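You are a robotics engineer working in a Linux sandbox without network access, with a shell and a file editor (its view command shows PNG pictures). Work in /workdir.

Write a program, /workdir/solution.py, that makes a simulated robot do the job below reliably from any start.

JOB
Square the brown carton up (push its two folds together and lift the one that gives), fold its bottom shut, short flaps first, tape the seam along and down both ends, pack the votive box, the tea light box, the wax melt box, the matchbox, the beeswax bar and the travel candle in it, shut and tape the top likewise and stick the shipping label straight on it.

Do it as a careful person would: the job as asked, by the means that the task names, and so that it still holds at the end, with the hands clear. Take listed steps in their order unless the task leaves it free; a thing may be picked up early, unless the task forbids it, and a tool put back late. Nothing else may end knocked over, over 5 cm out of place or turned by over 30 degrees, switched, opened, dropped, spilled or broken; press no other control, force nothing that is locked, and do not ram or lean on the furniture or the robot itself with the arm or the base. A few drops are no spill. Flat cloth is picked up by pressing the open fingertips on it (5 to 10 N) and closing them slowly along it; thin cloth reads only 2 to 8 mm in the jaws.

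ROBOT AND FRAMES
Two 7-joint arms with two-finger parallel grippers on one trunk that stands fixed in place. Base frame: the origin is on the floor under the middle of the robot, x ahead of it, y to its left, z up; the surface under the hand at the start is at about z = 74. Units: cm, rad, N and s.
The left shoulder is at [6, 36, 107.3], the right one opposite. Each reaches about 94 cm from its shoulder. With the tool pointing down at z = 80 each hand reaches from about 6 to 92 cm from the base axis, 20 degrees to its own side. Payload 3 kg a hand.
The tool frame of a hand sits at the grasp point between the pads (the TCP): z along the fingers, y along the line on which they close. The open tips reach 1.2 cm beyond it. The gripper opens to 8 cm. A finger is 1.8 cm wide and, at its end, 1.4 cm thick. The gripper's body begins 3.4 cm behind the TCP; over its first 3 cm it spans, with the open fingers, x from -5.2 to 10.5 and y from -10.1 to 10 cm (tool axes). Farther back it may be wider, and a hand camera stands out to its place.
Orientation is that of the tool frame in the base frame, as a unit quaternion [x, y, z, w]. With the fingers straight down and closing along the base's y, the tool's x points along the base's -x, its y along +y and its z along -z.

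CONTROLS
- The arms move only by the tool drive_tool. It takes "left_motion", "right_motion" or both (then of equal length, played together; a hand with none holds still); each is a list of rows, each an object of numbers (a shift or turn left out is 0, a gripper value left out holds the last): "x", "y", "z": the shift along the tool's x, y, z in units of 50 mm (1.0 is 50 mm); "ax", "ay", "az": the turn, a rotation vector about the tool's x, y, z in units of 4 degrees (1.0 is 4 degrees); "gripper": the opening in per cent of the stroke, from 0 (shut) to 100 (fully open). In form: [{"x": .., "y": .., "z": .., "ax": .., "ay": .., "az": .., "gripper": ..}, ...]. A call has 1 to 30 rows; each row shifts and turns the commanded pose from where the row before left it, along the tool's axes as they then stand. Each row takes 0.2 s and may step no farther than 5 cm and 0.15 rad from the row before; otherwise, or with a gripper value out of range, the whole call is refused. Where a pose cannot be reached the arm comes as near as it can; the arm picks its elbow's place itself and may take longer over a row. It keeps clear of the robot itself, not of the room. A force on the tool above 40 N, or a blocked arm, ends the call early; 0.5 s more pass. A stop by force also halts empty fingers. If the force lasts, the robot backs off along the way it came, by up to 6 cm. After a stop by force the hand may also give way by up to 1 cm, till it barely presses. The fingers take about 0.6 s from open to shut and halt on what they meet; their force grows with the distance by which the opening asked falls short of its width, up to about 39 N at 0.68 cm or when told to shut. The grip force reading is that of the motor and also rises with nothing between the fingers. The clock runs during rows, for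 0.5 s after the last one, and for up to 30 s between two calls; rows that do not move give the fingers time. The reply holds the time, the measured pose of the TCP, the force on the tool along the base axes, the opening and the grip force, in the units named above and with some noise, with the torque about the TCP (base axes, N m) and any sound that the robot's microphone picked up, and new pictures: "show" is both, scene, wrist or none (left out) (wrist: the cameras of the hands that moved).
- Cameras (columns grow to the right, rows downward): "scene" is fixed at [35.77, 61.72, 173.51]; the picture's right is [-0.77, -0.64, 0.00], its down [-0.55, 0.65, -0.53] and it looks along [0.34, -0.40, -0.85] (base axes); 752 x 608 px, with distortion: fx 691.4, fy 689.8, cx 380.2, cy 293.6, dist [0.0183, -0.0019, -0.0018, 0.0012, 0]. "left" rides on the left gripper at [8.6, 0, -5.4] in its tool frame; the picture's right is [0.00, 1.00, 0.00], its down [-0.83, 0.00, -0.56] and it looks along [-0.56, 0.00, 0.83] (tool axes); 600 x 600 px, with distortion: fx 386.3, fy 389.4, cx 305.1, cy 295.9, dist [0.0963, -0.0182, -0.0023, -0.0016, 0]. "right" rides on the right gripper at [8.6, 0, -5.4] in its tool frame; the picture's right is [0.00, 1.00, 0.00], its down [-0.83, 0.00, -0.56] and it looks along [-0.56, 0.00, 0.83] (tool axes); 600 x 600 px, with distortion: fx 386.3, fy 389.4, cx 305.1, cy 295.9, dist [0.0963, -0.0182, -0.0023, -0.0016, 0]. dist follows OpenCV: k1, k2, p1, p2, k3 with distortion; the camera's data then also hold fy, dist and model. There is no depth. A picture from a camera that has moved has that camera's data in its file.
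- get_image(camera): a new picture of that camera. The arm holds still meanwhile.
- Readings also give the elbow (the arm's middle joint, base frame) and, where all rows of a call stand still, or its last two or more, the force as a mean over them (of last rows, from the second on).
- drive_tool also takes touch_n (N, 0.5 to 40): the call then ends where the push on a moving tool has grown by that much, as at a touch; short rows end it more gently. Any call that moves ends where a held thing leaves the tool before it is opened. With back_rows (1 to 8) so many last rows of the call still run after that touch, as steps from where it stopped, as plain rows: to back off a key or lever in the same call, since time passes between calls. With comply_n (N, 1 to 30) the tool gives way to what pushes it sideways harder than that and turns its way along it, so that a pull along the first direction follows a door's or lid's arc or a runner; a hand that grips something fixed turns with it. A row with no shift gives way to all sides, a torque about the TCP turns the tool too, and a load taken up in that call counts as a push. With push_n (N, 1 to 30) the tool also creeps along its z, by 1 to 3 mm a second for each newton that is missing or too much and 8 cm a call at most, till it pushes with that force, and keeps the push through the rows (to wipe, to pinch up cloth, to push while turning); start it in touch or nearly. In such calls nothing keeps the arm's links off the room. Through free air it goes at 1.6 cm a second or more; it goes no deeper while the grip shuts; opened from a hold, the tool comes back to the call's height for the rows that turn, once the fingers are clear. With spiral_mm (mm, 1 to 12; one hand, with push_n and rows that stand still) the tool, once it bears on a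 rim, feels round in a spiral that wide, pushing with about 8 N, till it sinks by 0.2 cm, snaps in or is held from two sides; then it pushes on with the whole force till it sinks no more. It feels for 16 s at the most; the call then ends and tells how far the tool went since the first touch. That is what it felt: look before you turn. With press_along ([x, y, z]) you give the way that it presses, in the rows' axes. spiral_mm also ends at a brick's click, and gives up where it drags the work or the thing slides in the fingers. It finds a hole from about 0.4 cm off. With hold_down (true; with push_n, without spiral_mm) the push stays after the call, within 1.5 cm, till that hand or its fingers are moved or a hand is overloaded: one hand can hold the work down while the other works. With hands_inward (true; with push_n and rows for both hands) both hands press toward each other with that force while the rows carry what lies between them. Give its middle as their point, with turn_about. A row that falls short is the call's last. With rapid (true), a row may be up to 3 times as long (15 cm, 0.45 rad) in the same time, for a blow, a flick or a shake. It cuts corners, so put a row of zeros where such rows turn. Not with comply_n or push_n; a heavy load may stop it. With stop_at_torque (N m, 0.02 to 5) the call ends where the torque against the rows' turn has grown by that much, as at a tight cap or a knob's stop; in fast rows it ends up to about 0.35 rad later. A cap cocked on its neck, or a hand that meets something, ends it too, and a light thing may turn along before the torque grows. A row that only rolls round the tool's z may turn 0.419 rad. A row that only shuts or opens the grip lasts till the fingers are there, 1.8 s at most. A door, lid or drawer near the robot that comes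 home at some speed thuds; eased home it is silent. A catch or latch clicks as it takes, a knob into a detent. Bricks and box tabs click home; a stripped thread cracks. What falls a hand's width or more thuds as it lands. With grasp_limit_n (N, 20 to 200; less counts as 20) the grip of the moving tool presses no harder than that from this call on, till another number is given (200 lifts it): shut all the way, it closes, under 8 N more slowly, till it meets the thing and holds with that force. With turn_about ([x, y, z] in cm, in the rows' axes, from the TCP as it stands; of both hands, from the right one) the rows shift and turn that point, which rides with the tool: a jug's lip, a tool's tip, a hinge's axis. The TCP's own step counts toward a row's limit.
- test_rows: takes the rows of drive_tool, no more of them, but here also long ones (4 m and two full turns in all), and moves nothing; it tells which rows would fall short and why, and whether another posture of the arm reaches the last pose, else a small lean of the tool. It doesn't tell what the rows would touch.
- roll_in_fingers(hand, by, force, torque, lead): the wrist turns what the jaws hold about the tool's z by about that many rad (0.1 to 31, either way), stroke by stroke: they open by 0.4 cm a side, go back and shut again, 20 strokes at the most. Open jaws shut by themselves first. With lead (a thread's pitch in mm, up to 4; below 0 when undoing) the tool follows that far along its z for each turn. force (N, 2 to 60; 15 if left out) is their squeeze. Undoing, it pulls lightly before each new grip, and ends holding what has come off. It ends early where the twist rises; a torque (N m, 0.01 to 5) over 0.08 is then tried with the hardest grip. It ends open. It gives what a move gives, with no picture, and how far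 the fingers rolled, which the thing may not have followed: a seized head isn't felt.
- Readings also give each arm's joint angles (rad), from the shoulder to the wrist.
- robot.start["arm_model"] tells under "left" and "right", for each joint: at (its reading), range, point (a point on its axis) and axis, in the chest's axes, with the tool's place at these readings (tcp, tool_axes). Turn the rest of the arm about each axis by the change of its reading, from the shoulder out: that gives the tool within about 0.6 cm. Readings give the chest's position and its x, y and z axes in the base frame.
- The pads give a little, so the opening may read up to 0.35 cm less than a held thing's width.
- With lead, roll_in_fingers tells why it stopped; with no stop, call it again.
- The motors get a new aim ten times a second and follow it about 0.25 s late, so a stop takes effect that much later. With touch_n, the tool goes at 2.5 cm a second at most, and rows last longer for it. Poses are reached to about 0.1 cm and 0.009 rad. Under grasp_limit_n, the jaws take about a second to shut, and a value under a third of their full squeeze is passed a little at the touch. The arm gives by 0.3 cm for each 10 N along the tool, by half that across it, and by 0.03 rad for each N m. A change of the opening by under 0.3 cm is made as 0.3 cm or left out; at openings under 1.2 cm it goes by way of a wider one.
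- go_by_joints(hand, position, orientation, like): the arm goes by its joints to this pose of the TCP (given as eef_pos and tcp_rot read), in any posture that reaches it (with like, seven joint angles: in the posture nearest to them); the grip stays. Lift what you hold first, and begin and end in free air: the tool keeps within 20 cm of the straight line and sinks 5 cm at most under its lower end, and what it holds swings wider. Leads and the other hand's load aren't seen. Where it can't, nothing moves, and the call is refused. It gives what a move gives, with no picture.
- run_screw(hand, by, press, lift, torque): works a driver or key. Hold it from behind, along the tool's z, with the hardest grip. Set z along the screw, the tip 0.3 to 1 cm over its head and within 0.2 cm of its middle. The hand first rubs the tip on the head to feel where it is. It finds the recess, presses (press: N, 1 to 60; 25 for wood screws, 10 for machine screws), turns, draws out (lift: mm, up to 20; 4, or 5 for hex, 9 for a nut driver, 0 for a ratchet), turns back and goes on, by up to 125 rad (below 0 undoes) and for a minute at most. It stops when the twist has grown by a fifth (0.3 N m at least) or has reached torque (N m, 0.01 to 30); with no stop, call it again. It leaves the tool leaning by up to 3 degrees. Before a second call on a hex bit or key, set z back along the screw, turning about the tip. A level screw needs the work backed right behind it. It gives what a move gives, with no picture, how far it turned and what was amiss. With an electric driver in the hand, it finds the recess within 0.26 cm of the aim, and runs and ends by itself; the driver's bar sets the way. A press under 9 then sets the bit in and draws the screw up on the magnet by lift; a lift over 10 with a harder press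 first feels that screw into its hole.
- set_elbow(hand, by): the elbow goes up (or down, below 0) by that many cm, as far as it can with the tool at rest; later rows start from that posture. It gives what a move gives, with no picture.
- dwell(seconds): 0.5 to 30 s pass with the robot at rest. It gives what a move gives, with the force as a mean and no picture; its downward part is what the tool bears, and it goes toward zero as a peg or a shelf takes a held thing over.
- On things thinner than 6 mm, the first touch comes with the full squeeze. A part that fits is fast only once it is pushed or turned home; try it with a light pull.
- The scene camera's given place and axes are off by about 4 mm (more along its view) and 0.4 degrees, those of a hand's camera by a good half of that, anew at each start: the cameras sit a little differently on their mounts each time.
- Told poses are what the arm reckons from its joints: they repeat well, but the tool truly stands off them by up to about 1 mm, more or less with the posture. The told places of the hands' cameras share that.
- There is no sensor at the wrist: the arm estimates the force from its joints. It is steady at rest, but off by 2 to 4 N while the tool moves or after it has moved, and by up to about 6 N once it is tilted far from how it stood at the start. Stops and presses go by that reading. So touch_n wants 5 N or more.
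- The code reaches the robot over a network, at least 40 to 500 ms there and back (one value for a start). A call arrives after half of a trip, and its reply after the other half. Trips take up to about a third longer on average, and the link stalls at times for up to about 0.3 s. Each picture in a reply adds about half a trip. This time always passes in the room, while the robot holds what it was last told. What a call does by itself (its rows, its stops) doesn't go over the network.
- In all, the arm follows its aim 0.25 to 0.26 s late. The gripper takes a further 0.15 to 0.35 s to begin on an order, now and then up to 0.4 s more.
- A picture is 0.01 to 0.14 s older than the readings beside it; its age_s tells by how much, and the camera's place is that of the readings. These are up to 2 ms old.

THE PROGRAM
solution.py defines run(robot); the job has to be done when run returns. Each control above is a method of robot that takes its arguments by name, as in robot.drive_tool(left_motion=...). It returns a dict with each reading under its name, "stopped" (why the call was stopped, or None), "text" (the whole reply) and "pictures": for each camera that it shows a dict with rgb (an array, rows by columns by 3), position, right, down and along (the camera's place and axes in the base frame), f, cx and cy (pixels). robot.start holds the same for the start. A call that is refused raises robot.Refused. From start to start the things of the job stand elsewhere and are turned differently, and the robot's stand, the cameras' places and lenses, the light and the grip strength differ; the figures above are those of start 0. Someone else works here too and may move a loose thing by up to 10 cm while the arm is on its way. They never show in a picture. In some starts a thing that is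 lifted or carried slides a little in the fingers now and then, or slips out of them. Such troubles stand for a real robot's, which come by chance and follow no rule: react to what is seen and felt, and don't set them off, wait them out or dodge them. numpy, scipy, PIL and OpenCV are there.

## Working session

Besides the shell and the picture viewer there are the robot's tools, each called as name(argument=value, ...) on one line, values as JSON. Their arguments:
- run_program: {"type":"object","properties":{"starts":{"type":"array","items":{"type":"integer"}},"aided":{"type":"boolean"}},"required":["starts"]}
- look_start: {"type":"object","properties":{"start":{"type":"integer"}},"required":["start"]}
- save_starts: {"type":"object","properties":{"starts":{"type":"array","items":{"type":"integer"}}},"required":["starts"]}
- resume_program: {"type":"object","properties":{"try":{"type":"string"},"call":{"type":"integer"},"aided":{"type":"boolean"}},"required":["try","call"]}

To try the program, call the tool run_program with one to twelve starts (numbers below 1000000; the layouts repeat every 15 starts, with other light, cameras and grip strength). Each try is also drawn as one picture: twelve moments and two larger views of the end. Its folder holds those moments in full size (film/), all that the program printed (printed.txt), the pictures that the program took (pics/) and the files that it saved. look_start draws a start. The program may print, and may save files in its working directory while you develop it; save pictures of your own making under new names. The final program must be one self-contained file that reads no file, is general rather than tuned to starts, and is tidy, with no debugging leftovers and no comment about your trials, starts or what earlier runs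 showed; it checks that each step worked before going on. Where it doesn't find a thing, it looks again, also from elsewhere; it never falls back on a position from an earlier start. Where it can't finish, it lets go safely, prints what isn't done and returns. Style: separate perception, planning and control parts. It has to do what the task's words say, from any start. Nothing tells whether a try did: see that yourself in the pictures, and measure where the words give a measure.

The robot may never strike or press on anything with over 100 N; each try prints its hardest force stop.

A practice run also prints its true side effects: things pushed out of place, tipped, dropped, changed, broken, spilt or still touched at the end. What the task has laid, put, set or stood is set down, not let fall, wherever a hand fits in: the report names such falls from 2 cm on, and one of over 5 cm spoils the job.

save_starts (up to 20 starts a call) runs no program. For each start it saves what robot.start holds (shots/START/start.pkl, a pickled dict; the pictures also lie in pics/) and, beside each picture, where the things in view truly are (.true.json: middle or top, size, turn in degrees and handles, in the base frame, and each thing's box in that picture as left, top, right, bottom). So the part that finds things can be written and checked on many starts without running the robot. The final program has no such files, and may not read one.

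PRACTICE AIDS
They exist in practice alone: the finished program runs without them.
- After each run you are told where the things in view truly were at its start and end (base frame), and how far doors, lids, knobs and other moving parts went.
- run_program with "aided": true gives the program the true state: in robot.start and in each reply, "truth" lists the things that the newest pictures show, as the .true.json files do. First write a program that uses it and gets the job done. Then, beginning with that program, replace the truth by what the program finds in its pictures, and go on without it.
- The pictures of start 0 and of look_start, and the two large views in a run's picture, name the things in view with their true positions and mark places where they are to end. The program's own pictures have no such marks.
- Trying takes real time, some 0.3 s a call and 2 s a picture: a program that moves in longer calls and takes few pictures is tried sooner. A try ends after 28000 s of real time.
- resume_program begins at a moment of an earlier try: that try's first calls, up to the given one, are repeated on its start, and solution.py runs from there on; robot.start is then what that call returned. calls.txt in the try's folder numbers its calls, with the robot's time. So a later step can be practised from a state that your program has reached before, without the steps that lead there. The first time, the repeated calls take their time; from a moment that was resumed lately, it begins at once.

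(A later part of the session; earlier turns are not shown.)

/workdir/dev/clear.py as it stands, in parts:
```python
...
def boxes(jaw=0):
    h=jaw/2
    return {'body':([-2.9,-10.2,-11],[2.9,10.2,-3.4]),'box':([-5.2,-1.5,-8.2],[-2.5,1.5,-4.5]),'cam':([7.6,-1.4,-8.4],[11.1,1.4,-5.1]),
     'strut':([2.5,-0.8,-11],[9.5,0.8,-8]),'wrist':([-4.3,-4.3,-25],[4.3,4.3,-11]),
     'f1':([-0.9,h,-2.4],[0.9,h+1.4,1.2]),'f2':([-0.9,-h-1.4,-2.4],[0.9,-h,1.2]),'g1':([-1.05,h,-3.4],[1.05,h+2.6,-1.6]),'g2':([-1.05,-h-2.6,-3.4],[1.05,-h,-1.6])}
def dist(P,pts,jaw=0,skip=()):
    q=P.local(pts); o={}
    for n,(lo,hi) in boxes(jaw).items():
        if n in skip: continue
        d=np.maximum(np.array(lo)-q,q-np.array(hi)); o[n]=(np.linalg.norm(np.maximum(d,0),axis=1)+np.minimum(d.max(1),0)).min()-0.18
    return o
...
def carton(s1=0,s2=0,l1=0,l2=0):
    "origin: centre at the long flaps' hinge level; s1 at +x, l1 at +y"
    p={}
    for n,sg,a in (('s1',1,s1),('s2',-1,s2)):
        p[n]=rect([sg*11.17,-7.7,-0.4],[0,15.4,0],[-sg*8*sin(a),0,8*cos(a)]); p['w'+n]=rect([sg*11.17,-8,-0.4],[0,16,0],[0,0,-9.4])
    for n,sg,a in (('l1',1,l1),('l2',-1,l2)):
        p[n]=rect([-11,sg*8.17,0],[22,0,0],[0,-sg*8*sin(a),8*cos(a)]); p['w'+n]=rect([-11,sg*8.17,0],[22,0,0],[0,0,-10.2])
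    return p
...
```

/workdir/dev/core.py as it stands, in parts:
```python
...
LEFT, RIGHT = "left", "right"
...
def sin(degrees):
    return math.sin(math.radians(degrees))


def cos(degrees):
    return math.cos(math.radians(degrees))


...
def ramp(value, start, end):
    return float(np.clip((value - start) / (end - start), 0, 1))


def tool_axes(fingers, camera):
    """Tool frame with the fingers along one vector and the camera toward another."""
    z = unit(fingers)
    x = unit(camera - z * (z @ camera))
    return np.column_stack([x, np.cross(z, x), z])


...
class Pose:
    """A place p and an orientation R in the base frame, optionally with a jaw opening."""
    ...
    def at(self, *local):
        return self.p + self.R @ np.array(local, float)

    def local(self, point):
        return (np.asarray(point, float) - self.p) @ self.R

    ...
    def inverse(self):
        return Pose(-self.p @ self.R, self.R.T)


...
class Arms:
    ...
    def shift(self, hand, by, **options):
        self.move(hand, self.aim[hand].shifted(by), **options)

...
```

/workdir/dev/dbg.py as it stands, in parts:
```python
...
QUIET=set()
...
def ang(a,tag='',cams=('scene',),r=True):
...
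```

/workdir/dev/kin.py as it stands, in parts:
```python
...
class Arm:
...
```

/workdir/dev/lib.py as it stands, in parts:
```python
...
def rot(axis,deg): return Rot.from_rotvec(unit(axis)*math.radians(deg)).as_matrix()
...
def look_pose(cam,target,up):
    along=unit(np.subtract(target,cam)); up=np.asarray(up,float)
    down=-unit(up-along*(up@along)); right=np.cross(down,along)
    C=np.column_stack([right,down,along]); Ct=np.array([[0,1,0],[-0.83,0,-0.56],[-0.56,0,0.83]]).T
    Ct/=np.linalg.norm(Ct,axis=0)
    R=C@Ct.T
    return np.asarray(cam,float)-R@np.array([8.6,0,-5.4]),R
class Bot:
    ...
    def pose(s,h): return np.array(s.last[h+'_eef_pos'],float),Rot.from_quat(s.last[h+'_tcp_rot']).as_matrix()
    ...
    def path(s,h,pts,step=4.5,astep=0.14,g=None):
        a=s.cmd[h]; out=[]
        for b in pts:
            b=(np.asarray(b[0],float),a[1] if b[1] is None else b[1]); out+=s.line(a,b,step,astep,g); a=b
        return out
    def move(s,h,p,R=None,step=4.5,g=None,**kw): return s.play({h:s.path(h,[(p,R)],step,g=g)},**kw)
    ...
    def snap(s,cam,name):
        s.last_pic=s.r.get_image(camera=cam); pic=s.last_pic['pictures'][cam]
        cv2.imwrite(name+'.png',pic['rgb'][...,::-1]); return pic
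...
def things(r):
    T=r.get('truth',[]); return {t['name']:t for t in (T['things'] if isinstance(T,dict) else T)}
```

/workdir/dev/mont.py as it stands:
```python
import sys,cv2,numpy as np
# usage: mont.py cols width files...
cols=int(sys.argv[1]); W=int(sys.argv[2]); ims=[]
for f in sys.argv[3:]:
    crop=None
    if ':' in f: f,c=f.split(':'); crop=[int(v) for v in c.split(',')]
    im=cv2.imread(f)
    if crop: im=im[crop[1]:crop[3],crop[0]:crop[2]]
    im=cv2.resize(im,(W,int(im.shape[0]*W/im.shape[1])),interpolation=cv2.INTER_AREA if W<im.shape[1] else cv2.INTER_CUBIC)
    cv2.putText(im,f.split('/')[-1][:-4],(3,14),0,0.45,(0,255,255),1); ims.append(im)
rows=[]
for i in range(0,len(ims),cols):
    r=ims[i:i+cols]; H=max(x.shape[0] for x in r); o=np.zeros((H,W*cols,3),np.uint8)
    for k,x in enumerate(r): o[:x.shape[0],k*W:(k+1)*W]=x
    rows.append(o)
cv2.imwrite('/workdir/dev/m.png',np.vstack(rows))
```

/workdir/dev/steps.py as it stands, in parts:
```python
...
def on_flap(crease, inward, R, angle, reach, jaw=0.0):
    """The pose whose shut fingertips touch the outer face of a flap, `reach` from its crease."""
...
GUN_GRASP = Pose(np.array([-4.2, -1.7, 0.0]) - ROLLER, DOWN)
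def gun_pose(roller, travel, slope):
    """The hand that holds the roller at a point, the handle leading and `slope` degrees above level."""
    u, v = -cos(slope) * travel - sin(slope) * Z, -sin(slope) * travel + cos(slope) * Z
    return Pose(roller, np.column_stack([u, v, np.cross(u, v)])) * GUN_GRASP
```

```bash
cd /workdir; cat runs/030_start1/printed.txt | cut -c1-220; tail -22 runs/030_start1/calls.txt | cut -c1-150; cat dev/lib.py | head -80; cat dev/clear.py; cat dev/kin.py
```

```text
[10.11  0.07  0.74][end] L 54.8,52.0,103.1 e0.0/0 F1,-1,-0 w8.0 R 64.8,27.4,105.1 e0.0/0 F-2,-3,6 w2.2 ['heard: rip, rip, rip']
    C[56.5, 3.3, 87.1] y-92 t90 lw=89
[12.86  0.12 -1.1 ][corner] L 54.8,52.0,103.1 e0.0/0 F2,0,-0 w8.0 R 64.8,29.5,104.0 e0.2/2 F-1,-0,-1 w2.2 
    C[56.4, 2.0, 87.1] y-91 t90 lw=89
[12.87  0.12 -5.27][down] L 54.8,52.0,103.1 e0.0/0 F2,0,1 w8.0 R 64.8,29.5,99.8 e0.3/2 F-3,-1,-1 w2.2 
    C[56.4, 2.0, 87.1] y-91 t90 lw=89
[12.78  0.21 -5.15][40] L 54.8,52.0,103.1 e0.0/0 F2,0,1 w8.0 R 64.7,27.1,102.0 e0.3/2 F-2,-1,-3 w2.2 
    C[56.4, 2.0, 87.1] y-91 t90 lw=89
[12.78  0.18 -5.11][50] L 54.8,52.0,103.1 e0.0/0 F1,0,1 w8.0 R 64.7,24.4,103.8 e0.4/2 F-2,-1,-3 w2.2 
    C[56.4, 2.0, 87.1] y-91 t90 lw=89
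[12.72  0.18 -5.17][60] L 54.8,52.0,103.1 e0.0/0 F2,0,1 w8.0 R 64.5,21.4,105.0 e0.5/2 F-2,-2,-2 w2.2 
    C[56.4, 2.0, 87.1] y-91 t90 lw=89
[15.69  0.31 -5.09][away] L 54.8,52.0,103.1 e0.0/0 F2,0,1 w8.0 R 64.5,24.3,105.1 e0.5/2 F-3,-0,-3 w2.2 
    C[56.4, 2.0, 87.1] y-91 t90 lw=89
146 255.3 s get_image
147 259.1 s drive_tool
148 259.6 s get_image
149 260.1 s get_image
150 262.4 s drive_tool
151 262.7 s get_image
152 267.8 s drive_tool
153 271.8 s drive_tool
154 276.7 s drive_tool
155 277.1 s get_image
156 280.1 s drive_tool
157 280.4 s get_image
158 283.9 s drive_tool
159 284.2 s get_image
160 286.2 s drive_tool
161 286.5 s get_image
162 288.3 s drive_tool
163 288.7 s get_image
164 290.5 s drive_tool
165 291.0 s get_image
166 293.8 s drive_tool
167 294.1 s get_image
import numpy as np, cv2, math
from scipy.spatial.transform import Rotation as Rot
def unit(v):
    v=np.asarray(v,float); return v/np.linalg.norm(v)
def rot(axis,deg): return Rot.from_rotvec(unit(axis)*math.radians(deg)).as_matrix()
def frame(z,y=None,x=None):
    z=unit(z)
    if y is not None:
        y=np.asarray(y,float); y=unit(y-z*(y@z)); x=np.cross(y,z)
    else:
        x=np.asarray(x,float); x=unit(x-z*(x@z)); y=np.cross(z,x)
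    return np.column_stack([x,y,z])
DOWN=frame([0,0,-1],y=[0,1,0])
def look_pose(cam,target,up):
    along=unit(np.subtract(target,cam)); up=np.asarray(up,float)
    down=-unit(up-along*(up@along)); right=np.cross(down,along)
    C=np.column_stack([right,down,along]); Ct=np.array([[0,1,0],[-0.83,0,-0.56],[-0.56,0,0.83]]).T
    Ct/=np.linalg.norm(Ct,axis=0)
    R=C@Ct.T
    return np.asarray(cam,float)-R@np.array([8.6,0,-5.4]),R
class Bot:
    def __init__(s,robot):
        s.r=robot; s.last=robot.start; s.cmd={}; s.n=0
        for h in ('left','right'): s.cmd[h]=s.pose(h)
    def pose(s,h): return np.array(s.last[h+'_eef_pos'],float),Rot.from_quat(s.last[h+'_tcp_rot']).as_matrix()
    def force(s,h): return np.array(s.last[h+'_force'],float)
    def rows(s,h,way):
        p,R=s.cmd[h]; out=[]
        for w in way:
            q,Q=w[0],w[1]
            d=R.T@(q-p)/5; a=Rot.from_matrix(R.T@Q).as_rotvec()/math.radians(4)
            row=dict(x=d[0],y=d[1],z=d[2],ax=a[0],ay=a[1],az=a[2]); row={k:float(v) for k,v in row.items()}
            if len(w)>2 and w[2] is not None: row['gripper']=float(np.clip(w[2]/8*100,0,100))
            out.append(row); p,R=q,Q
        return out
    def play(s,ways,show=None,**kw):
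        n=max(len(w) for w in ways.values())
        ways={h:list(w)+[w[-1]]*(n-len(w)) for h,w in ways.items()}
        for i in range(0,n,30):
            a={h+'_motion':s.rows(h,w[i:i+30]) for h,w in ways.items()}
            if show and i+30>=n: a['show']=show
            s.last=s.r.drive_tool(**a,**kw)
            for h,w in ways.items(): s.cmd[h]=w[i:i+30][-1][:2]
            if s.last['stopped']:
                print('STOP',s.last['stopped'][:110])
                for h in ways: s.cmd[h]=s.pose(h)
                break
            for h in ways:
                p,R=s.pose(h)
                if np.linalg.norm(p-s.cmd[h][0])>1.2 or Rot.from_matrix(R.T@s.cmd[h][1]).magnitude()>0.12:
                    print('SHORT',h,np.round(s.cmd[h][0],1),np.round(p,1),[l for l in s.last['text'].split('\n') if not l.startswith(('left','right','chest','clock'))]); s.cmd[h]=(p,R)
        return s.last
    def line(s,a,b,step=4.5,astep=0.14,g=None,n=None):
        (p,R),(q,Q)=a,b; q=np.asarray(q,float); v=Rot.from_matrix(R.T@Q).as_rotvec()
        n=n or max(1,math.ceil(np.linalg.norm(q-p)/step),math.ceil(np.linalg.norm(v)/astep))
        return [(p+(q-p)*k/n,R@Rot.from_rotvec(v*k/n).as_matrix(),g) for k in range(1,n+1)]
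    def path(s,h,pts,step=4.5,astep=0.14,g=None):
        a=s.cmd[h]; out=[]
        for b in pts:
            b=(np.asarray(b[0],float),a[1] if b[1] is None else b[1]); out+=s.line(a,b,step,astep,g); a=b
        return out
    def move(s,h,p,R=None,step=4.5,g=None,**kw): return s.play({h:s.path(h,[(p,R)],step,g=g)},**kw)
    def grip(s,h,g,**kw): return s.play({h:[s.cmd[h]+(g,)]},**kw)
    def rep(s,tag=''):
        o=[f"[{tag}] t={s.last['clock']:.1f}"]
        for h in ('left','right'):
            p,R=s.pose(h); e=p-s.cmd[h][0]; ea=np.degrees(Rot.from_matrix(R@s.cmd[h][1].T).magnitude())
            F=s.force(h); o.append(f"{h[0].upper()} {p[0]:.1f},{p[1]:.1f},{p[2]:.1f} e{np.linalg.norm(e):.1f}/{ea:.0f} F{F[0]:.0f},{F[1]:.0f},{F[2]:.0f} w{s.last[h+'_gripper_width']:.1f}")
        print(' '.join(o))
    def snap(s,cam,name):
        s.last_pic=s.r.get_image(camera=cam); pic=s.last_pic['pictures'][cam]
        cv2.imwrite(name+'.png',pic['rgb'][...,::-1]); return pic
import json
def load_pic(base):
    d=json.load(open(base+'.json')); d['rgb']=cv2.imread(base+'.png')[...,::-1].copy(); return d
def project(pic,P):
    P=np.asarray(P,float); d=P-np.array(pic['position']); z=d@np.array(pic['along'])
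    z=np.where(z>0.1,z,np.nan); x=d@np.array(pic['right'])/z; y=d@np.array(pic['down'])/z
    k1,k2,p1,p2,k3=pic.get('dist',[0]*5); r=x*x+y*y; r=np.where(r<2.2,r,np.nan); g=1+k1*r+k2*r*r+k3*r**3
    return np.stack([pic['f']*(x*g+2*p1*x*y+p2*(r+2*x*x))+pic['cx'],pic.get('fy',pic['f'])*(y*g+p1*(r+2*y*y)+2*p2*x*y)+pic['cy']],-1)
from core import *
def boxes(jaw=0):
    h=jaw/2
    return {'body':([-2.9,-10.2,-11],[2.9,10.2,-3.4]),'box':([-5.2,-1.5,-8.2],[-2.5,1.5,-4.5]),'cam':([7.6,-1.4,-8.4],[11.1,1.4,-5.1]),
     'strut':([2.5,-0.8,-11],[9.5,0.8,-8]),'wrist':([-4.3,-4.3,-25],[4.3,4.3,-11]),
     'f1':([-0.9,h,-2.4],[0.9,h+1.4,1.2]),'f2':([-0.9,-h-1.4,-2.4],[0.9,-h,1.2]),'g1':([-1.05,h,-3.4],[1.05,h+2.6,-1.6]),'g2':([-1.05,-h-2.6,-3.4],[1.05,-h,-1.6])}
def dist(P,pts,jaw=0,skip=()):
    q=P.local(pts); o={}
    for n,(lo,hi) in boxes(jaw).items():
        if n in skip: continue
        d=np.maximum(np.array(lo)-q,q-np.array(hi)); o[n]=(np.linalg.norm(np.maximum(d,0),axis=1)+np.minimum(d.max(1),0)).min()-0.18
    return o
def rect(o,u,v,step=0.5):
    o,u,v=map(lambda t:np.array(t,float),(o,u,v))
    a=np.linspace(0,1,int(np.linalg.norm(u)/step)+2); b=np.linspace(0,1,int(np.linalg.norm(v)/step)+2)
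    return (o+a[:,None,None]*u+b[None,:,None]*v).reshape(-1,3)
def carton(s1=0,s2=0,l1=0,l2=0):
    "origin: centre at the long flaps' hinge level; s1 at +x, l1 at +y"
    p={}
    for n,sg,a in (('s1',1,s1),('s2',-1,s2)):
        p[n]=rect([sg*11.17,-7.7,-0.4],[0,15.4,0],[-sg*8*sin(a),0,8*cos(a)]); p['w'+n]=rect([sg*11.17,-8,-0.4],[0,16,0],[0,0,-9.4])
    for n,sg,a in (('l1',1,l1),('l2',-1,l2)):
        p[n]=rect([-11,sg*8.17,0],[22,0,0],[0,-sg*8*sin(a),8*cos(a)]); p['w'+n]=rect([-11,sg*8.17,0],[22,0,0],[0,0,-10.2])
    return p
def tip_corners(jaw=0):
    h=jaw/2+1.4; return np.array([[x,y,1.2] for x in(-.9,.9) for y in(-h,h)])
import numpy as np, math
from scipy.spatial.transform import Rotation as Rot
def _exp(w,a):
    x,y,z=w; c,s=math.cos(a),math.sin(a); C=1-c
    return np.array([[c+x*x*C,x*y*C-z*s,x*z*C+y*s],[y*x*C+z*s,c+y*y*C,y*z*C-x*s],[z*x*C-y*s,z*y*C+x*s,c+z*z*C]])
def logR(R):
    v=np.array([R[2,1]-R[1,2],R[0,2]-R[2,0],R[1,0]-R[0,1]])/2; s=np.linalg.norm(v); c=(np.trace(R)-1)/2
    if c<-0.9: return Rot.from_matrix(R).as_rotvec()
    return v if s<1e-9 else v/s*math.atan2(s,c)
class Arm:
    def __init__(s,start,h):
        m=start['arm_model'][h]; o=np.array(start['chest position'])
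        s.q0=np.array(m['at']); s.lo,s.hi=np.array(m['range']).T
        s.P=np.array(m['point'])+o; s.A=np.array(m['axis']); s.A/=np.linalg.norm(s.A,axis=1)[:,None]
        s.tcp=np.array(m['tcp'])+o; s.R0=Rot.from_matrix(np.array(m['tool_axes']).T).as_matrix()
    def fk(s,q):
        R=np.eye(3); t=np.zeros(3); P=np.zeros((7,3)); A=np.zeros((7,3))
        for i in range(7):
            P[i]=R@s.P[i]+t; A[i]=R@s.A[i]
            E=_exp(s.A[i],q[i]-s.q0[i]); t=t+R@(s.P[i]-E@s.P[i]); R=R@E
        return R@s.tcp+t,R@s.R0,P,A
    def ik(s,p,R,q,margin=0.05,it=60,center=0.0):
        q=np.clip(np.array(q,float),s.lo+margin,s.hi-margin)
        for k in range(it):
            x,X,P,A=s.fk(q); e=np.r_[(p-x)/30,logR(R@X.T)]
            if np.linalg.norm(e)<5e-4 and (center==0 or k>it//2): break
            J=np.vstack([np.cross(A,x-P).T/30,A.T]); free=np.ones(7,bool)
            for _ in range(3):
                Jf=J*free; G=Jf.T@np.linalg.inv(Jf@Jf.T+1e-3*np.eye(6)); d=G@e
                if center and k<it//2:
                    u=(q-(s.lo+s.hi)/2)/((s.hi-s.lo)/2); d+=(np.eye(7)-G@Jf)@(-center*u**5*free)
                bad=((q+d>s.hi-margin)&(d>0)|(q+d<s.lo+margin)&(d<0))&free&((q>s.hi-margin-1e-6)|(q<s.lo+margin+1e-6))
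                if not bad.any(): break
                free&=~bad
            n=np.abs(d).max(); q=np.clip(q+d*min(1,0.3/max(n,1e-9)),s.lo+margin,s.hi-margin)
        x,X,P,A=s.fk(q)
        return q,np.linalg.norm(p-x),np.degrees(np.linalg.norm(logR(R@X.T)))
    def margin(s,q): return np.minimum(q-s.lo,s.hi-q)
```

```bash
cd /workdir
cat > solution.py <<'E'
import sys
sys.path.insert(0,'/workdir/dev')
from steps import *
import lib
@guarded
def run(arms):
    rim=Pose([64.75-0.8,2.9,92.4],rot(Z,88))
    e1, e2 = rim.R[:, 0], rim.R[:, 1]
    def g(s,h,th): return gun_pose(rim.at(s,0,h),e1,th)
    def rol(): return rim.local((arms.pose(RIGHT)*GUN_GRASP.inverse()).p)
    def look(t):
        print(np.round(rol(),2),end=''); s=ang(arms,t)
    QUIET.add('bottom')
    for s,th in ((12.2,70),(12.0,80),(12.0,90),(12.0,100)):
        arms.move(RIGHT,g(s,-4.5,th),turn=3,step=0.6); look(th)
    arms.move(RIGHT,g(16,-4.5,80),step=0.6); look('away')
    p,R=lib.look_pose([80,34,95],[65,15,90],[0,0,-1])
    arms.move(LEFT,Pose(p+[0,14,0],R),Pose(p,R)); snap(arms,'left','a')
E
```

```text
(no output)
```

resume_program(try="030_start1", call=165, aided=true)

```text
start 1: the program ran to its end; ended at 313 s after 12 calls; force stops 0; side effects: pc gun is still touched; picture: runs/032_start1/film.png
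truly, at the start (base frame, cm): brown carton middle [73.0, 18.0, 74.2], turned -90.0 degrees; votive box middle [73.2, 57.1, 76.1], turned 25.0 degrees; brown carton inside top [68.5, 18.0, 82.3], turned -90.0 degrees; tea light box middle [73.5, 46.4, 75.7], turned -29.0 degrees; wax melt box middle [85.4, 47.4, 75.4], turned -173.0 degrees; matchbox middle [67.3, 34.0, 74.9], turned -155.0 degrees; beeswax bar middle [86.1, 36.8, 75.1], turned -153.0 degrees; travel candle middle [65.2, 56.2, 75.8], turned 12.0 degrees; shipping label middle [77.5, -34.0, 81.5], turned -90.0 degrees; red tape gun middle [73.9, -19.1, 76.9], turned 10.0 degrees; brown carton right bottom flap middle [64.3, -1.0, 74.5], turned to -0.0 degrees (shut 90.0, open 0.0); brown carton right wall middle [73.0, -1.0, 74.5], turned to 2.0 degrees (shut 90.0, open 0.0); brown carton back bottom flap middle [63.9, 2.0, 75.1], turned to 0.0 degrees (shut 90.0, open 0.0); brown carton back wall middle [73.0, 2.0, 75.1], turned to 178.0 degrees (shut 90.0, open 0.0); brown carton right top flap middle [81.7, -1.0, 74.5], turned to -0.0 degrees (shut 90.0, open 0.0); brown carton back top flap middle [82.1, 2.0, 75.1], turned to 0.0 degrees (shut 90.0, open 0.0)
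truly, at the end (base frame, cm): brown carton middle [56.3, -1.5, 87.1], turned -91.0 degrees; votive box middle [73.2, 57.1, 76.1], turned 25.0 degrees; brown carton inside top [64.4, -1.6, 91.6], turned -91.0 degrees; tea light box middle [73.5, 46.4, 75.7], turned -29.0 degrees; wax melt box middle [85.4, 47.4, 75.4], turned -173.0 degrees; matchbox middle [67.3, 34.0, 74.9], turned -155.0 degrees; beeswax bar middle [86.1, 36.8, 75.1], turned -153.0 degrees; travel candle middle [65.2, 56.2, 75.8], turned 12.0 degrees; shipping label middle [77.5, -34.0, 81.5], turned -90.0 degrees; red tape gun middle [65.2, 16.4, 102.9], turned -94.0 degrees; brown carton left bottom flap middle [64.5, 5.4, 91.8], turned to 90.0 degrees (shut 90.0, open 0.0); brown carton left wall middle [64.6, 9.5, 87.1], turned to 89.2 degrees (shut 90.0, open 0.0); brown carton front bottom flap middle [60.3, -1.5, 92.2], turned to 90.3 degrees (shut 90.0, open 0.0); brown carton back bottom flap middle [68.6, -1.9, 92.2], turned to 90.2 degrees (shut 90.0, open 0.0); brown carton left top flap middle [64.6, 9.5, 78.4], turned to 0.0 degrees (shut 90.0, open 0.0); brown carton back wall middle [72.6, -1.9, 87.1], turned to 90.8 degrees (shut 90.0, open 0.0)
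truly, parts that move: brown carton right bottom flap turns from 90 (shut) to 0 (open) degrees: -0 at the start, -0 to 90 on the way, 90 at the end; brown carton right wall turns from 90 (shut) to 0 (open) degrees: 2 at the start, 2 to 89.2 on the way, 89.2 at the end; brown carton back bottom flap turns from 90 (shut) to 0 (open) degrees: 0 at the start, 0 to 90.3 on the way, 90.2 at the end; brown carton back wall turns from 90 (shut) to 0 (open) degrees: 178 at the start, 90.8 to 178 on the way, 90.8 at the end; brown carton right top flap turns from 90 (shut) to 0 (open) degrees: -0 at the start, -0 to -0 on the way, -0 at the end; brown carton back top flap turns from 90 (shut) to 0 (open) degrees: 0 at the start, 0 to 1.1 on the way, 1.1 at the end; brown carton front bottom flap turns from 90 (shut) to 0 (open) degrees: 90.3 at the start, 90.3 to 90.3 on the way, 90.3 at the end; brown carton front top flap turns from 90 (shut) to 0 (open) degrees: 1.5 at the start, 1.3 to 1.5 on the way, 1.3 at the end
[12.23 -0.04 -4.42][70] L 54.8,52.0,103.1 e0.0/0 F2,-1,1 w8.0 R 64.5,18.3,106.4 e0.1/0 F-4,-1,-3 w2.2 ['heard: snap']
    C[56.4, 2.0, 87.1] y-91 t90 rw=89
[12.11 -0.03 -4.49][80] L 54.8,52.0,103.1 e0.0/0 F3,-1,2 w8.0 R 64.4,14.8,106.6 e0.1/0 F-2,1,-2 w2.2 
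    C[56.3, 0.5, 87.1] y-91 t90 rw=89
[12.07 -0.05 -4.38][90] L 54.8,52.0,103.1 e0.0/0 F1,-1,2 w8.0 R 64.3,11.6,106.4 e0.1/0 F-2,2,1 w2.2 
    C[56.3, -1.5, 87.1] y-91 t90 rw=89
[12.81 -0.23 -3.19][100] L 54.8,52.0,103.1 e0.0/0 F1,-2,2 w8.0 R 64.2,8.6,106.5 e1.1/2 F-3,4,18 w2.2 
    C[56.3, -1.5, 87.1] y-91 t90 rw=89
[16.13 -0.02 -4.42][away] L 54.8,52.0,103.1 e0.0/0 F0,-1,2 w8.0 R 64.5,18.7,106.7 e0.1/0 F-2,-0,-3 w2.2 
    C[56.3, -1.5, 87.1] y-91 t90
```

```bash
cd /workdir; ls runs/032_start1 runs/032_start1/pics; python3 dev/mont.py 2 600 runs/032_start1/a.png runs/031_start1/a.png
```

```text
runs/032_start1:
a.png
calls.txt
film
film.png
pics
printed.txt
solution.py

runs/032_start1/pics:
215_scene.json
215_scene.png
217_scene.json
217_scene.png
219_scene.json
219_scene.png
221_scene.json
221_scene.png
223_scene.json
223_scene.png
225_scene.json
225_scene.png
227_left.json
227_left.png
```

View /workdir/dev/m.png

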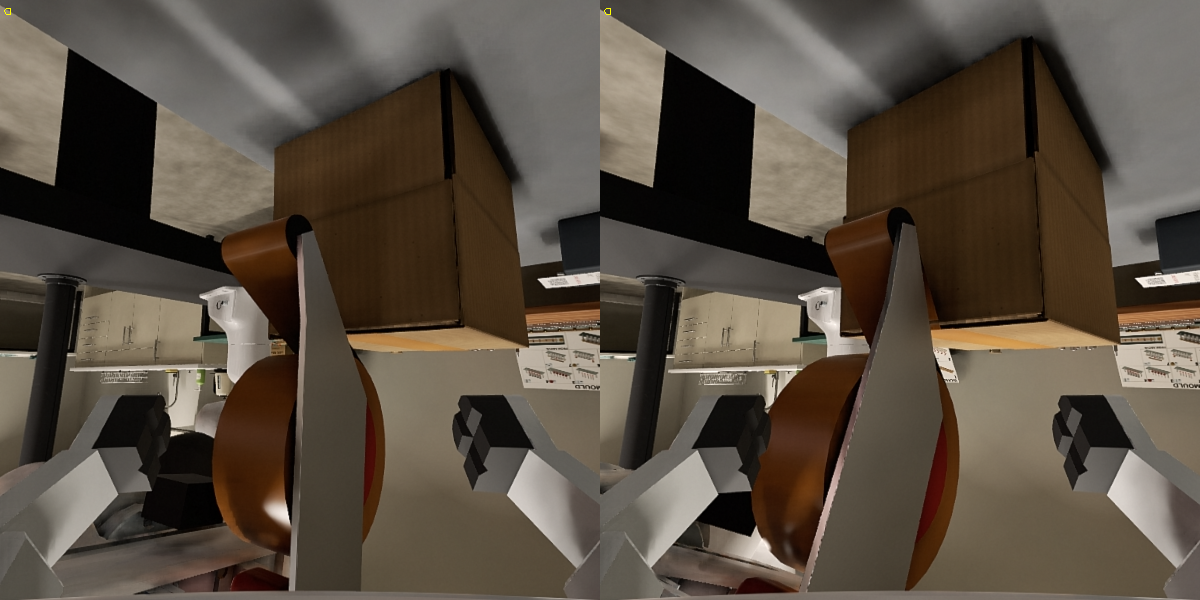

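```bash
cd /workdir; tail -3 runs/032_start1/calls.txt; cat > solution.py <<'E'
import sys
sys.path.insert(0,'/workdir/dev')
from steps import *
import lib
@guarded
def run(arms):
    arms.shift(RIGHT,10*Z); arms.shift(RIGHT,-20*Y-6*X+3*Z); snap(arms,'left','a'); print(list(things(arms.shot)))
    p,R=lib.look_pose([74,24,91],[64,9,90],[0,0,-1])
    arms.move(LEFT,Pose(p,R)); snap(arms,'left','b')
E
```

```text
175 306.5 s get_image
176 312.0 s drive_tool
177 312.4 s get_image
```

resume_program(try="032_start1", call=177, aided=true)

```text
start 1: the program ran to its end; ended at 319 s after 5 calls; force stops 0; side effects: pc gun is still touched; picture: runs/033_start1/film.png
truly, at the start (base frame, cm): brown carton middle [73.0, 18.0, 74.2], turned -90.0 degrees; votive box middle [73.2, 57.1, 76.1], turned 25.0 degrees; brown carton inside top [68.5, 18.0, 82.3], turned -90.0 degrees; tea light box middle [73.5, 46.4, 75.7], turned -29.0 degrees; wax melt box middle [85.4, 47.4, 75.4], turned -173.0 degrees; matchbox middle [67.3, 34.0, 74.9], turned -155.0 degrees; beeswax bar middle [86.1, 36.8, 75.1], turned -153.0 degrees; travel candle middle [65.2, 56.2, 75.8], turned 12.0 degrees; shipping label middle [77.5, -34.0, 81.5], turned -90.0 degrees; red tape gun middle [73.9, -19.1, 76.9], turned 10.0 degrees; brown carton right bottom flap middle [64.3, -1.0, 74.5], turned to -0.0 degrees (shut 90.0, open 0.0); brown carton right wall middle [73.0, -1.0, 74.5], turned to 2.0 degrees (shut 90.0, open 0.0); brown carton back bottom flap middle [63.9, 2.0, 75.1], turned to 0.0 degrees (shut 90.0, open 0.0); brown carton back wall middle [73.0, 2.0, 75.1], turned to 178.0 degrees (shut 90.0, open 0.0); brown carton right top flap middle [81.7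, -1.0, 74.5], turned to -0.0 degrees (shut 90.0, open 0.0); brown carton back top flap middle [82.1, 2.0, 75.1], turned to 0.0 degrees (shut 90.0, open 0.0)
truly, at the end (base frame, cm): brown carton middle [56.3, -1.5, 87.1], turned -91.0 degrees; votive box middle [73.2, 57.1, 76.1], turned 25.0 degrees; brown carton inside top [64.4, -1.6, 91.6], turned -91.0 degrees; tea light box middle [73.5, 46.4, 75.7], turned -29.0 degrees; wax melt box middle [85.4, 47.4, 75.4], turned -173.0 degrees; matchbox middle [67.3, 34.0, 74.9], turned -155.0 degrees; beeswax bar middle [86.1, 36.8, 75.1], turned -153.0 degrees; shipping label middle [77.5, -34.0, 81.5], turned -90.0 degrees; red tape gun middle [59.2, -3.6, 115.9], turned -94.0 degrees; brown carton left wall middle [64.6, 9.5, 87.1], turned to 89.2 degrees (shut 90.0, open 0.0); brown carton left bottom flap middle [64.5, 5.4, 91.8], turned to 90.0 degrees (shut 90.0, open 0.0); brown carton left top flap middle [64.6, 9.5, 78.4], turned to 0.0 degrees (shut 90.0, open 0.0); brown carton back bottom flap middle [68.6, -1.9, 92.2], turned to 90.2 degrees (shut 90.0, open 0.0); brown carton front bottom flap middle [60.3, -1.5, 92.2], turned to 90.3 degrees (shut 90.0, open 0.0); brown carton back wall middle [72.6, -1.9, 87.1], turned to 90.8 degrees (shut 90.0, open 0.0); brown carton back top flap middle [72.6, -1.9, 78.0], turned to 1.1 degrees (shut 90.0, open 0.0)
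truly, parts that move: brown carton right bottom flap turns from 90 (shut) to 0 (open) degrees: -0 at the start, -0 to 90 on the way, 90 at the end; brown carton right wall turns from 90 (shut) to 0 (open) degrees: 2 at the start, 2 to 89.2 on the way, 89.2 at the end; brown carton back bottom flap turns from 90 (shut) to 0 (open) degrees: 0 at the start, 0 to 90.3 on the way, 90.2 at the end; brown carton back wall turns from 90 (shut) to 0 (open) degrees: 178 at the start, 90.8 to 178 on the way, 90.8 at the end; brown carton right top flap turns from 90 (shut) to 0 (open) degrees: -0 at the start, -0 to -0 on the way, -0 at the end; brown carton back top flap turns from 90 (shut) to 0 (open) degrees: 0 at the start, 0 to 1.1 on the way, 1.1 at the end; brown carton front bottom flap turns from 90 (shut) to 0 (open) degrees: 90.3 at the start, 90.3 to 90.3 on the way, 90.3 at the end; brown carton left top flap turns from 90 (shut) to 0 (open) degrees: 0 at the start, 0 to 0 on the way, 0 at the end
['brown carton', 'votive box', 'brown carton inside', 'tea light box', 'wax melt box', 'beeswax bar', 'travel candle', 'shipping label', 'red tape gun', 'brown carton left wall', 'brown carton left bottom flap', 'brown carton left top flap', 'brown carton front bottom flap', 'brown carton back bottom flap', 'brown carton right bottom flap', 'brown carton back wall']
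```

```bash
cd /workdir; python3 dev/mont.py 2 600 runs/033_start1/a.png runs/033_start1/b.png
```

```text
(no output)
```

View /workdir/dev/m.png

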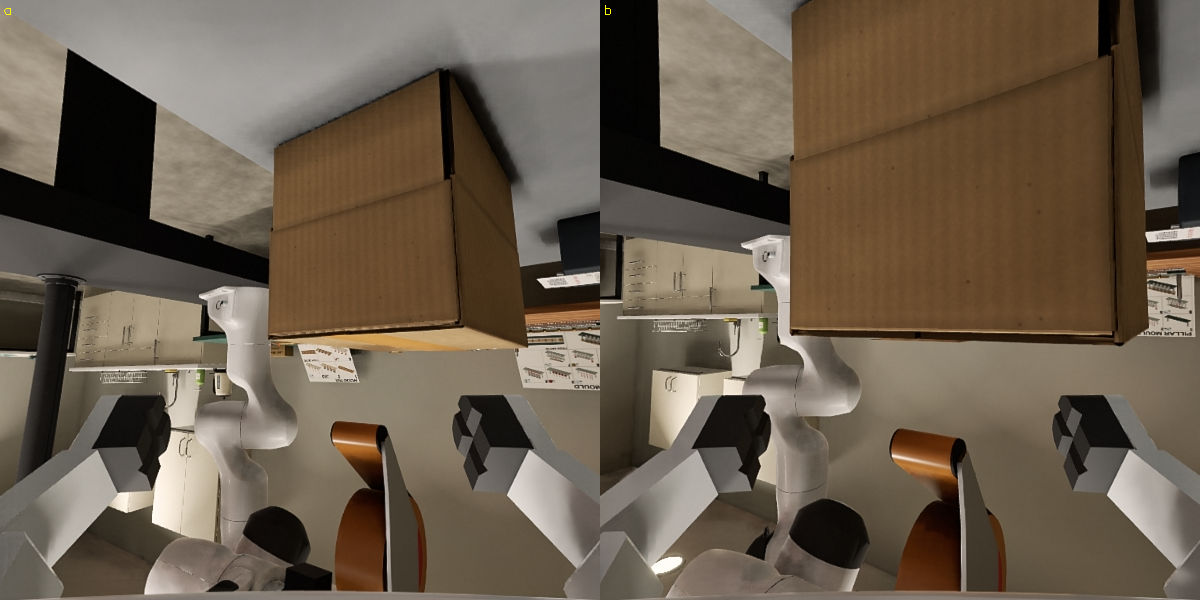

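```bash
cd /workdir
cat > solution.py <<'E'
import sys
sys.path.insert(0,'/workdir/dev')
from steps import *
import lib
@guarded
def run(arms):
    rim=Pose([64.75-0.8,2.9,92.4],rot(Z,88))
    e1, e2 = rim.R[:, 0], rim.R[:, 1]
    def g(s,h,th): return gun_pose(rim.at(s,0,h),e1,th)
    def rol(): return rim.local((arms.pose(RIGHT)*GUN_GRASP.inverse()).p)
    def look(t):
        print(np.round(rol(),2),end=''); s=ang(arms,t)
    QUIET.add('bottom')
    arms.move(RIGHT,g(10.1,1.1,30),step=0.2); look('light')
    arms.move(RIGHT,*[g(11.4+1.15*sin(t),1.15*cos(t),30) for t in (0,30,60,90)],step=0.4); look('corner')
    arms.move(RIGHT,g(12.3,-0.7,30),step=0.3); look('d1')
    arms.move(RIGHT,g(11.3,-2.5,30),step=0.3); look('d2')
    arms.move(RIGHT,g(10.0,-4.5,30),step=0.3); look('d3')
    for th in (45,60):
        arms.move(RIGHT,g(10.0,-4.5,th),turn=3); look(th)
E
```

```text
(no output)
```

resume_program(try="030_start1", call=155, aided=true)

```text
start 1: the program ran to its end; ended at 297 s after 14 calls; force stops 0; side effects: pc gun is still touched; picture: runs/034_start1/film.png
truly, at the start (base frame, cm): brown carton middle [73.0, 18.0, 74.2], turned -90.0 degrees; votive box middle [73.2, 57.1, 76.1], turned 25.0 degrees; brown carton inside top [68.5, 18.0, 82.3], turned -90.0 degrees; tea light box middle [73.5, 46.4, 75.7], turned -29.0 degrees; wax melt box middle [85.4, 47.4, 75.4], turned -173.0 degrees; matchbox middle [67.3, 34.0, 74.9], turned -155.0 degrees; beeswax bar middle [86.1, 36.8, 75.1], turned -153.0 degrees; travel candle middle [65.2, 56.2, 75.8], turned 12.0 degrees; shipping label middle [77.5, -34.0, 81.5], turned -90.0 degrees; red tape gun middle [73.9, -19.1, 76.9], turned 10.0 degrees; brown carton right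 bottom flap middle [64.3, -1.0, 74.5], turned to -0.0 degrees (shut 90.0, open 0.0); brown carton right wall middle [73.0, -1.0, 74.5], turned to 2.0 degrees (shut 90.0, open 0.0); brown carton back bottom flap middle [63.9, 2.0, 75.1], turned to 0.0 degrees (shut 90.0, open 0.0); brown carton back wall middle [73.0, 2.0, 75.1], turned to 178.0 degrees (shut 90.0, open 0.0); brown carton right top flap middle [81.7, -1.0, 74.5], turned to -0.0 degrees (shut 90.0, open 0.0); brown carton back top flap middle [82.1, 2.0, 75.1], turned to 0.0 degrees (shut 90.0, open 0.0)
truly, at the end (base frame, cm): brown carton middle [56.3, 0.5, 87.1], turned -91.0 degrees; votive box middle [73.2, 57.1, 76.1], turned 25.0 degrees; brown carton inside top [64.5, 0.3, 91.6], turned -91.0 degrees; tea light box middle [73.5, 46.4, 75.7], turned -29.0 degrees; wax melt box middle [85.4, 47.4, 75.4], turned -173.0 degrees; matchbox middle [67.3, 34.0, 74.9], turned -155.0 degrees; beeswax bar middle [86.1, 36.8, 75.1], turned -153.0 degrees; travel candle middle [65.2, 56.2, 75.8], turned 12.0 degrees; shipping label middle [77.5, -34.0, 81.5], turned -90.0 degrees; red tape gun middle [65.1, 15.7, 102.2], turned -92.0 degrees; brown carton front bottom flap middle [60.4, 0.4, 92.2], turned to 90.3 degrees (shut 90.0, open 0.0); brown carton back bottom flap middle [68.6, 0.1, 92.2], turned to 90.3 degrees (shut 90.0, open 0.0); brown carton back wall middle [72.7, 0.0, 87.1], turned to 90.9 degrees (shut 90.0, open 0.0); brown carton left top flap middle [64.7, 11.4, 78.4], turned to 0.0 degrees (shut 90.0, open 0.0); brown carton right bottom flap middle [64.4, -6.9, 91.8], turned to 90.0 degrees (shut 90.0, open 0.0); brown carton front top flap middle [56.4, 0.5, 78.0], turned to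 1.4 degrees (shut 90.0, open 0.0)
truly, parts that move: brown carton right bottom flap turns from 90 (shut) to 0 (open) degrees: -0 at the start, -0 to 90 on the way, 90 at the end; brown carton right wall turns from 90 (shut) to 0 (open) degrees: 2 at the start, 2 to 89.2 on the way, 89.1 at the end; brown carton back bottom flap turns from 90 (shut) to 0 (open) degrees: 0 at the start, 0 to 90.3 on the way, 90.3 at the end; brown carton back wall turns from 90 (shut) to 0 (open) degrees: 178 at the start, 90.8 to 178 on the way, 90.9 at the end; brown carton right top flap turns from 90 (shut) to 0 (open) degrees: -0 at the start, -0 to -0 on the way, -0 at the end; brown carton back top flap turns from 90 (shut) to 0 (open) degrees: 0 at the start, 0 to 1.1 on the way, 1.1 at the end; brown carton front bottom flap turns from 90 (shut) to 0 (open) degrees: 90.3 at the start, 90.3 to 90.3 on the way, 90.3 at the end; brown carton front top flap turns from 90 (shut) to 0 (open) degrees: 1.5 at the start, 1.4 to 1.5 on the way, 1.4 at the end
[10.37  0.04  0.74][light] L 54.8,52.0,103.1 e0.0/0 F1,-1,-0 w8.0 R 64.8,27.3,105.5 e0.2/1 F-2,-2,2 w2.2 
    C[56.5, 3.3, 87.1] y-92 t90
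[13.    0.13 -0.61][corner] L 54.8,52.0,103.1 e0.0/0 F-1,-0,1 w8.0 R 64.8,29.7,104.4 e0.2/2 F-2,1,-2 w2.2 
    C[56.5, 3.2, 87.1] y-92 t90
[12.79  0.16 -1.27][d1] L 54.8,52.0,103.1 e0.0/0 F-1,-0,2 w8.0 R 64.8,29.5,103.8 e0.2/2 F-2,1,-1 w2.2 
    C[56.5, 3.2, 87.1] y-92 t90
[11.84  0.18 -3.13][d2] L 54.8,52.0,103.1 e0.0/0 F-1,-1,2 w8.0 R 64.7,28.5,101.9 e0.2/2 F-2,-1,-1 w2.2 
    C[56.4, 2.6, 87.1] y-92 t90
[10.63  0.16 -5.22][d3] L 54.8,52.0,103.1 e0.0/0 F-1,-1,2 w8.0 R 64.7,27.3,99.8 e0.3/2 F-2,-1,-1 w2.2 
    C[56.4, 1.3, 87.1] y-91 t90
[10.53  0.19 -5.11][45] L 54.8,52.0,103.1 e0.0/0 F-2,-0,2 w8.0 R 64.6,23.6,103.0 e0.3/2 F-2,-0,-2 w2.2 
    C[56.3, 1.1, 87.1] y-91 t90
[10.55  0.23 -5.17][60] L 54.8,52.0,103.1 e0.0/0 F-2,-0,2 w8.0 R 64.4,19.2,105.0 e0.5/2 F-3,0,-4 w2.2 ['heard: snap']
    C[56.3, 0.5, 87.1] y-91 t90
```

```bash
cd /workdir
cat > dev/t.py <<'E'
from steps import *
from clear import *
import kin,pickle
st=pickle.load(open('/workdir/shots/1/start.pkl','rb'))
A={h:kin.Arm(st,h) for h in (LEFT,RIGHT)}
def cloud(P,jaw=0):
    o=[]
    for n,(lo,hi) in boxes(jaw).items():
        g=np.meshgrid(*[np.linspace(a,b,max(2,int((b-a)/1.0)+1)) for a,b in zip(lo,hi)]); o.append(np.stack(g,-1).reshape(-1,3))
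    return np.vstack(o)@P.R.T+P.p
def P(s,c,tilt,yaw,phi,d,off,side=0):
    R=rot(X,-side*c)@rot(Y,tilt*s)@tool_axes(-Z,c*Y*cos(yaw)+s*X*sin(yaw))
    return on_flap(np.array([s*11,off*c,-0.4]),-s*X,R,phi,d)
print('old gap',[round(min(dist(P(1,1,30,30,p,3.2,-1),cloud(P(-1,1,30,30,p,3.2,-1))).values()),1) for p in (60,90,120,150)])
for tl,tr in ((0,45),(10,40),(15,40),(10,35),(20,35)):
    print(tl,tr,'gap',[round(min(dist(P(1,1,tl,30,p,3.2,-1),cloud(P(-1,-1,tr,30,p,3.2,-1))).values()),1) for p in (60,90,120,150)])
for tilt in (0,10,20,30,40,45):
  for yaw,off in ((25,-1),(30,-1),(30,-0.3),(35,-1),(40,-1.5)):
    o=[]
    for phi in (-20,0,30,60,90,120,140):
        d=4.4-1.2*ramp(phi,30,70); p=P(1,1,tilt,yaw,phi,d,off); C=carton(s1=phi)
        w=min(((v,n+'/'+k) for k in C for n,v in dist(p,C[k],0,skip=('f1','f2') if k=='s1' else ()).items()))
        o.append(f'{w[0]:4.1f}{w[1]:9s}')
    print(tilt,yaw,off,*o)
E
cd dev; python3 t.py
```

```text
old gap [np.float64(6.3), np.float64(-0.4), np.float64(-0.2), np.float64(1.9)]
0 45 gap [np.float64(4.2), np.float64(3.4), np.float64(1.7), np.float64(3.0)]
10 40 gap [np.float64(4.8), np.float64(1.7), np.float64(2.0), np.float64(3.4)]
15 40 gap [np.float64(5.4), np.float64(2.1), np.float64(2.4), np.float64(3.9)]
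10 35 gap [np.float64(4.0), np.float64(1.2), np.float64(1.5), np.float64(2.8)]
20 35 gap [np.float64(5.0), np.float64(1.8), np.float64(2.1), np.float64(3.5)]
0 25 -1 -0.8g2/s1     -0.8g2/s1      0.4g2/s1      1.2cam/l1     0.2f1/ws1    -1.2cam/l1    -1.3cam/l1   
0 30 -1 -0.9g2/s1     -0.8g2/s1      0.5g2/s1      1.4body/l1    0.2f1/ws1    -1.0cam/l1    -0.4cam/l1   
0 30 -0.3 -0.9g2/s1     -0.8g2/s1      0.5g2/s1      0.7body/l1    0.2f1/ws1    -1.3cam/l1    -0.8cam/l1   
0 35 -1 -0.9g2/s1     -0.8g2/s1      0.5g2/s1      0.8body/l1    0.2f1/ws1    -0.1cam/l1     0.4cam/l1   
0 40 -1.5 -0.9g2/s1     -0.6g2/s1      0.6g2/s1      0.7body/l1    0.2f1/ws1    -0.9body/l2   -0.5body/l2  
10 25 -1 -1.0g2/s1     -0.4g2/s1      1.0g2/s1      1.3f1/ws1    -1.0cam/l1    -0.7cam/l1    -0.3cam/l1   
10 30 -1 -1.0g2/s1     -0.3g2/s1      1.0g2/s1      1.3f1/ws1    -0.2cam/l1    -0.1cam/l1     0.5cam/l1   
10 30 -0.3 -1.0g2/s1     -0.4g2/s1      1.0g2/s1      0.7body/l1   -0.5cam/l1    -0.3cam/l1     0.1cam/l1   
10 35 -1 -1.0g2/s1     -0.4g2/s1      1.0g2/s1      0.8body/l1    0.5body/l2    0.6body/l2    0.8body/l1  
10 40 -1.5 -1.0g2/s1     -0.3g2/s1      1.1body/l1    0.7body/l1   -0.5body/l2   -0.4body/l2   -0.0body/l2  
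20 25 -1 -0.8g2/s1     -0.1g2/s1      1.4g2/s1      0.7f1/ws1    -0.2cam/l1     0.0cam/l1     0.2g1/s1    
20 30 -1 -0.8g2/s1      0.0g2/s1      1.5g2/s1      0.8f1/ws1     0.6cam/l1     0.8cam/l1     0.3g1/s1    
20 30 -0.3 -0.8g2/s1      0.0g2/s1      1.5g2/s1      0.7body/l1    0.3cam/l1     0.5cam/l1     0.3g1/s1    
20 35 -1 -0.8g2/s1      0.0g2/s1      1.5g2/s1      0.8f1/ws1     0.8body/l1    0.8body/l1    0.3g1/s1    
20 40 -1.5 -0.6g2/s1      0.1g2/s1      1.5body/l1    0.7body/l1   -0.1body/l2    0.1body/l2    0.3g1/s1    
30 25 -1 -0.5g2/s1      0.4g2/s1      1.9g2/s1      0.3f1/ws1     0.7cam/l1     0.7g1/s1     -0.2g1/ws1   
30 30 -1 -0.3g2/s1      0.5g2/s1      1.9g2/s1      0.3f1/ws1     1.3cam/l1     0.7g1/s1     -0.1g1/ws1   
30 30 -0.3 -0.4g2/s1      0.5g2/s1      1.9g2/s1      0.2f1/ws1     0.8body/l1    0.7body/l1   -0.2g1/ws1   
30 35 -1 -0.4g2/s1      0.5g2/s1      1.9g2/s1      0.3f1/ws1     0.8body/l1    0.7g1/s1     -0.2g1/ws1   
30 40 -1.5 -0.3g2/s1      0.6g2/s1      1.8body/l1    0.3f1/ws1     0.3body/l2    0.5body/l2   -0.1g1/s1    
40 25 -1 -0.0g2/s1      0.9g2/s1      1.7f1/ws1     1.6box/l2     1.4cam/l1     0.2g1/s1     -0.6g1/ws1   
40 30 -1  0.0g2/s1      1.0g2/s1      1.7f1/ws1     1.7box/l2     1.6g1/s1      0.2g1/s1     -0.6g1/ws1   
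40 30 -0.3  0.0g2/s1      1.0g2/s1      1.7f1/ws1     2.0cam/l1     1.3body/l1    0.2g1/s1     -0.5g1/s1    
40 35 -1  0.1g2/s1      1.0g2/s1      1.7f1/ws1     1.7body/l2    1.1body/l1    0.2g1/s1     -0.6g1/s1    
40 40 -1.5  0.1g2/s1      1.0g2/s1      1.7f1/ws1     0.9body/l2    0.7body/l2    0.3g1/s1     -0.4g1/s1    
45 25 -1  0.2g2/s1      1.2g2/s1      1.5f1/ws1     1.6box/l2     1.3g1/s1     -0.0g1/ws1    -0.7g1/s1    
45 30 -1  0.2g2/s1      1.2g2/s1      1.5f1/ws1     1.7box/l2     1.4g1/s1      0.0g1/s1     -0.7g1/s1    
45 30 -0.3  0.3g2/s1      1.2g2/s1      1.5f1/ws1     2.4cam/l1     1.4g1/s1     -0.0g1/s1     -0.7g1/ws1   
45 35 -1  0.3g2/s1      1.2g2/s1      1.5f1/ws1     1.9body/l2    1.3body/l1    0.0g1/s1     -0.7g1/s1    
45 40 -1.5  0.3g2/s1      1.3g2/s1      1.5f1/ws1     1.1body/l2    0.8body/l2    0.1g1/s1     -0.6g1/ws1   
```

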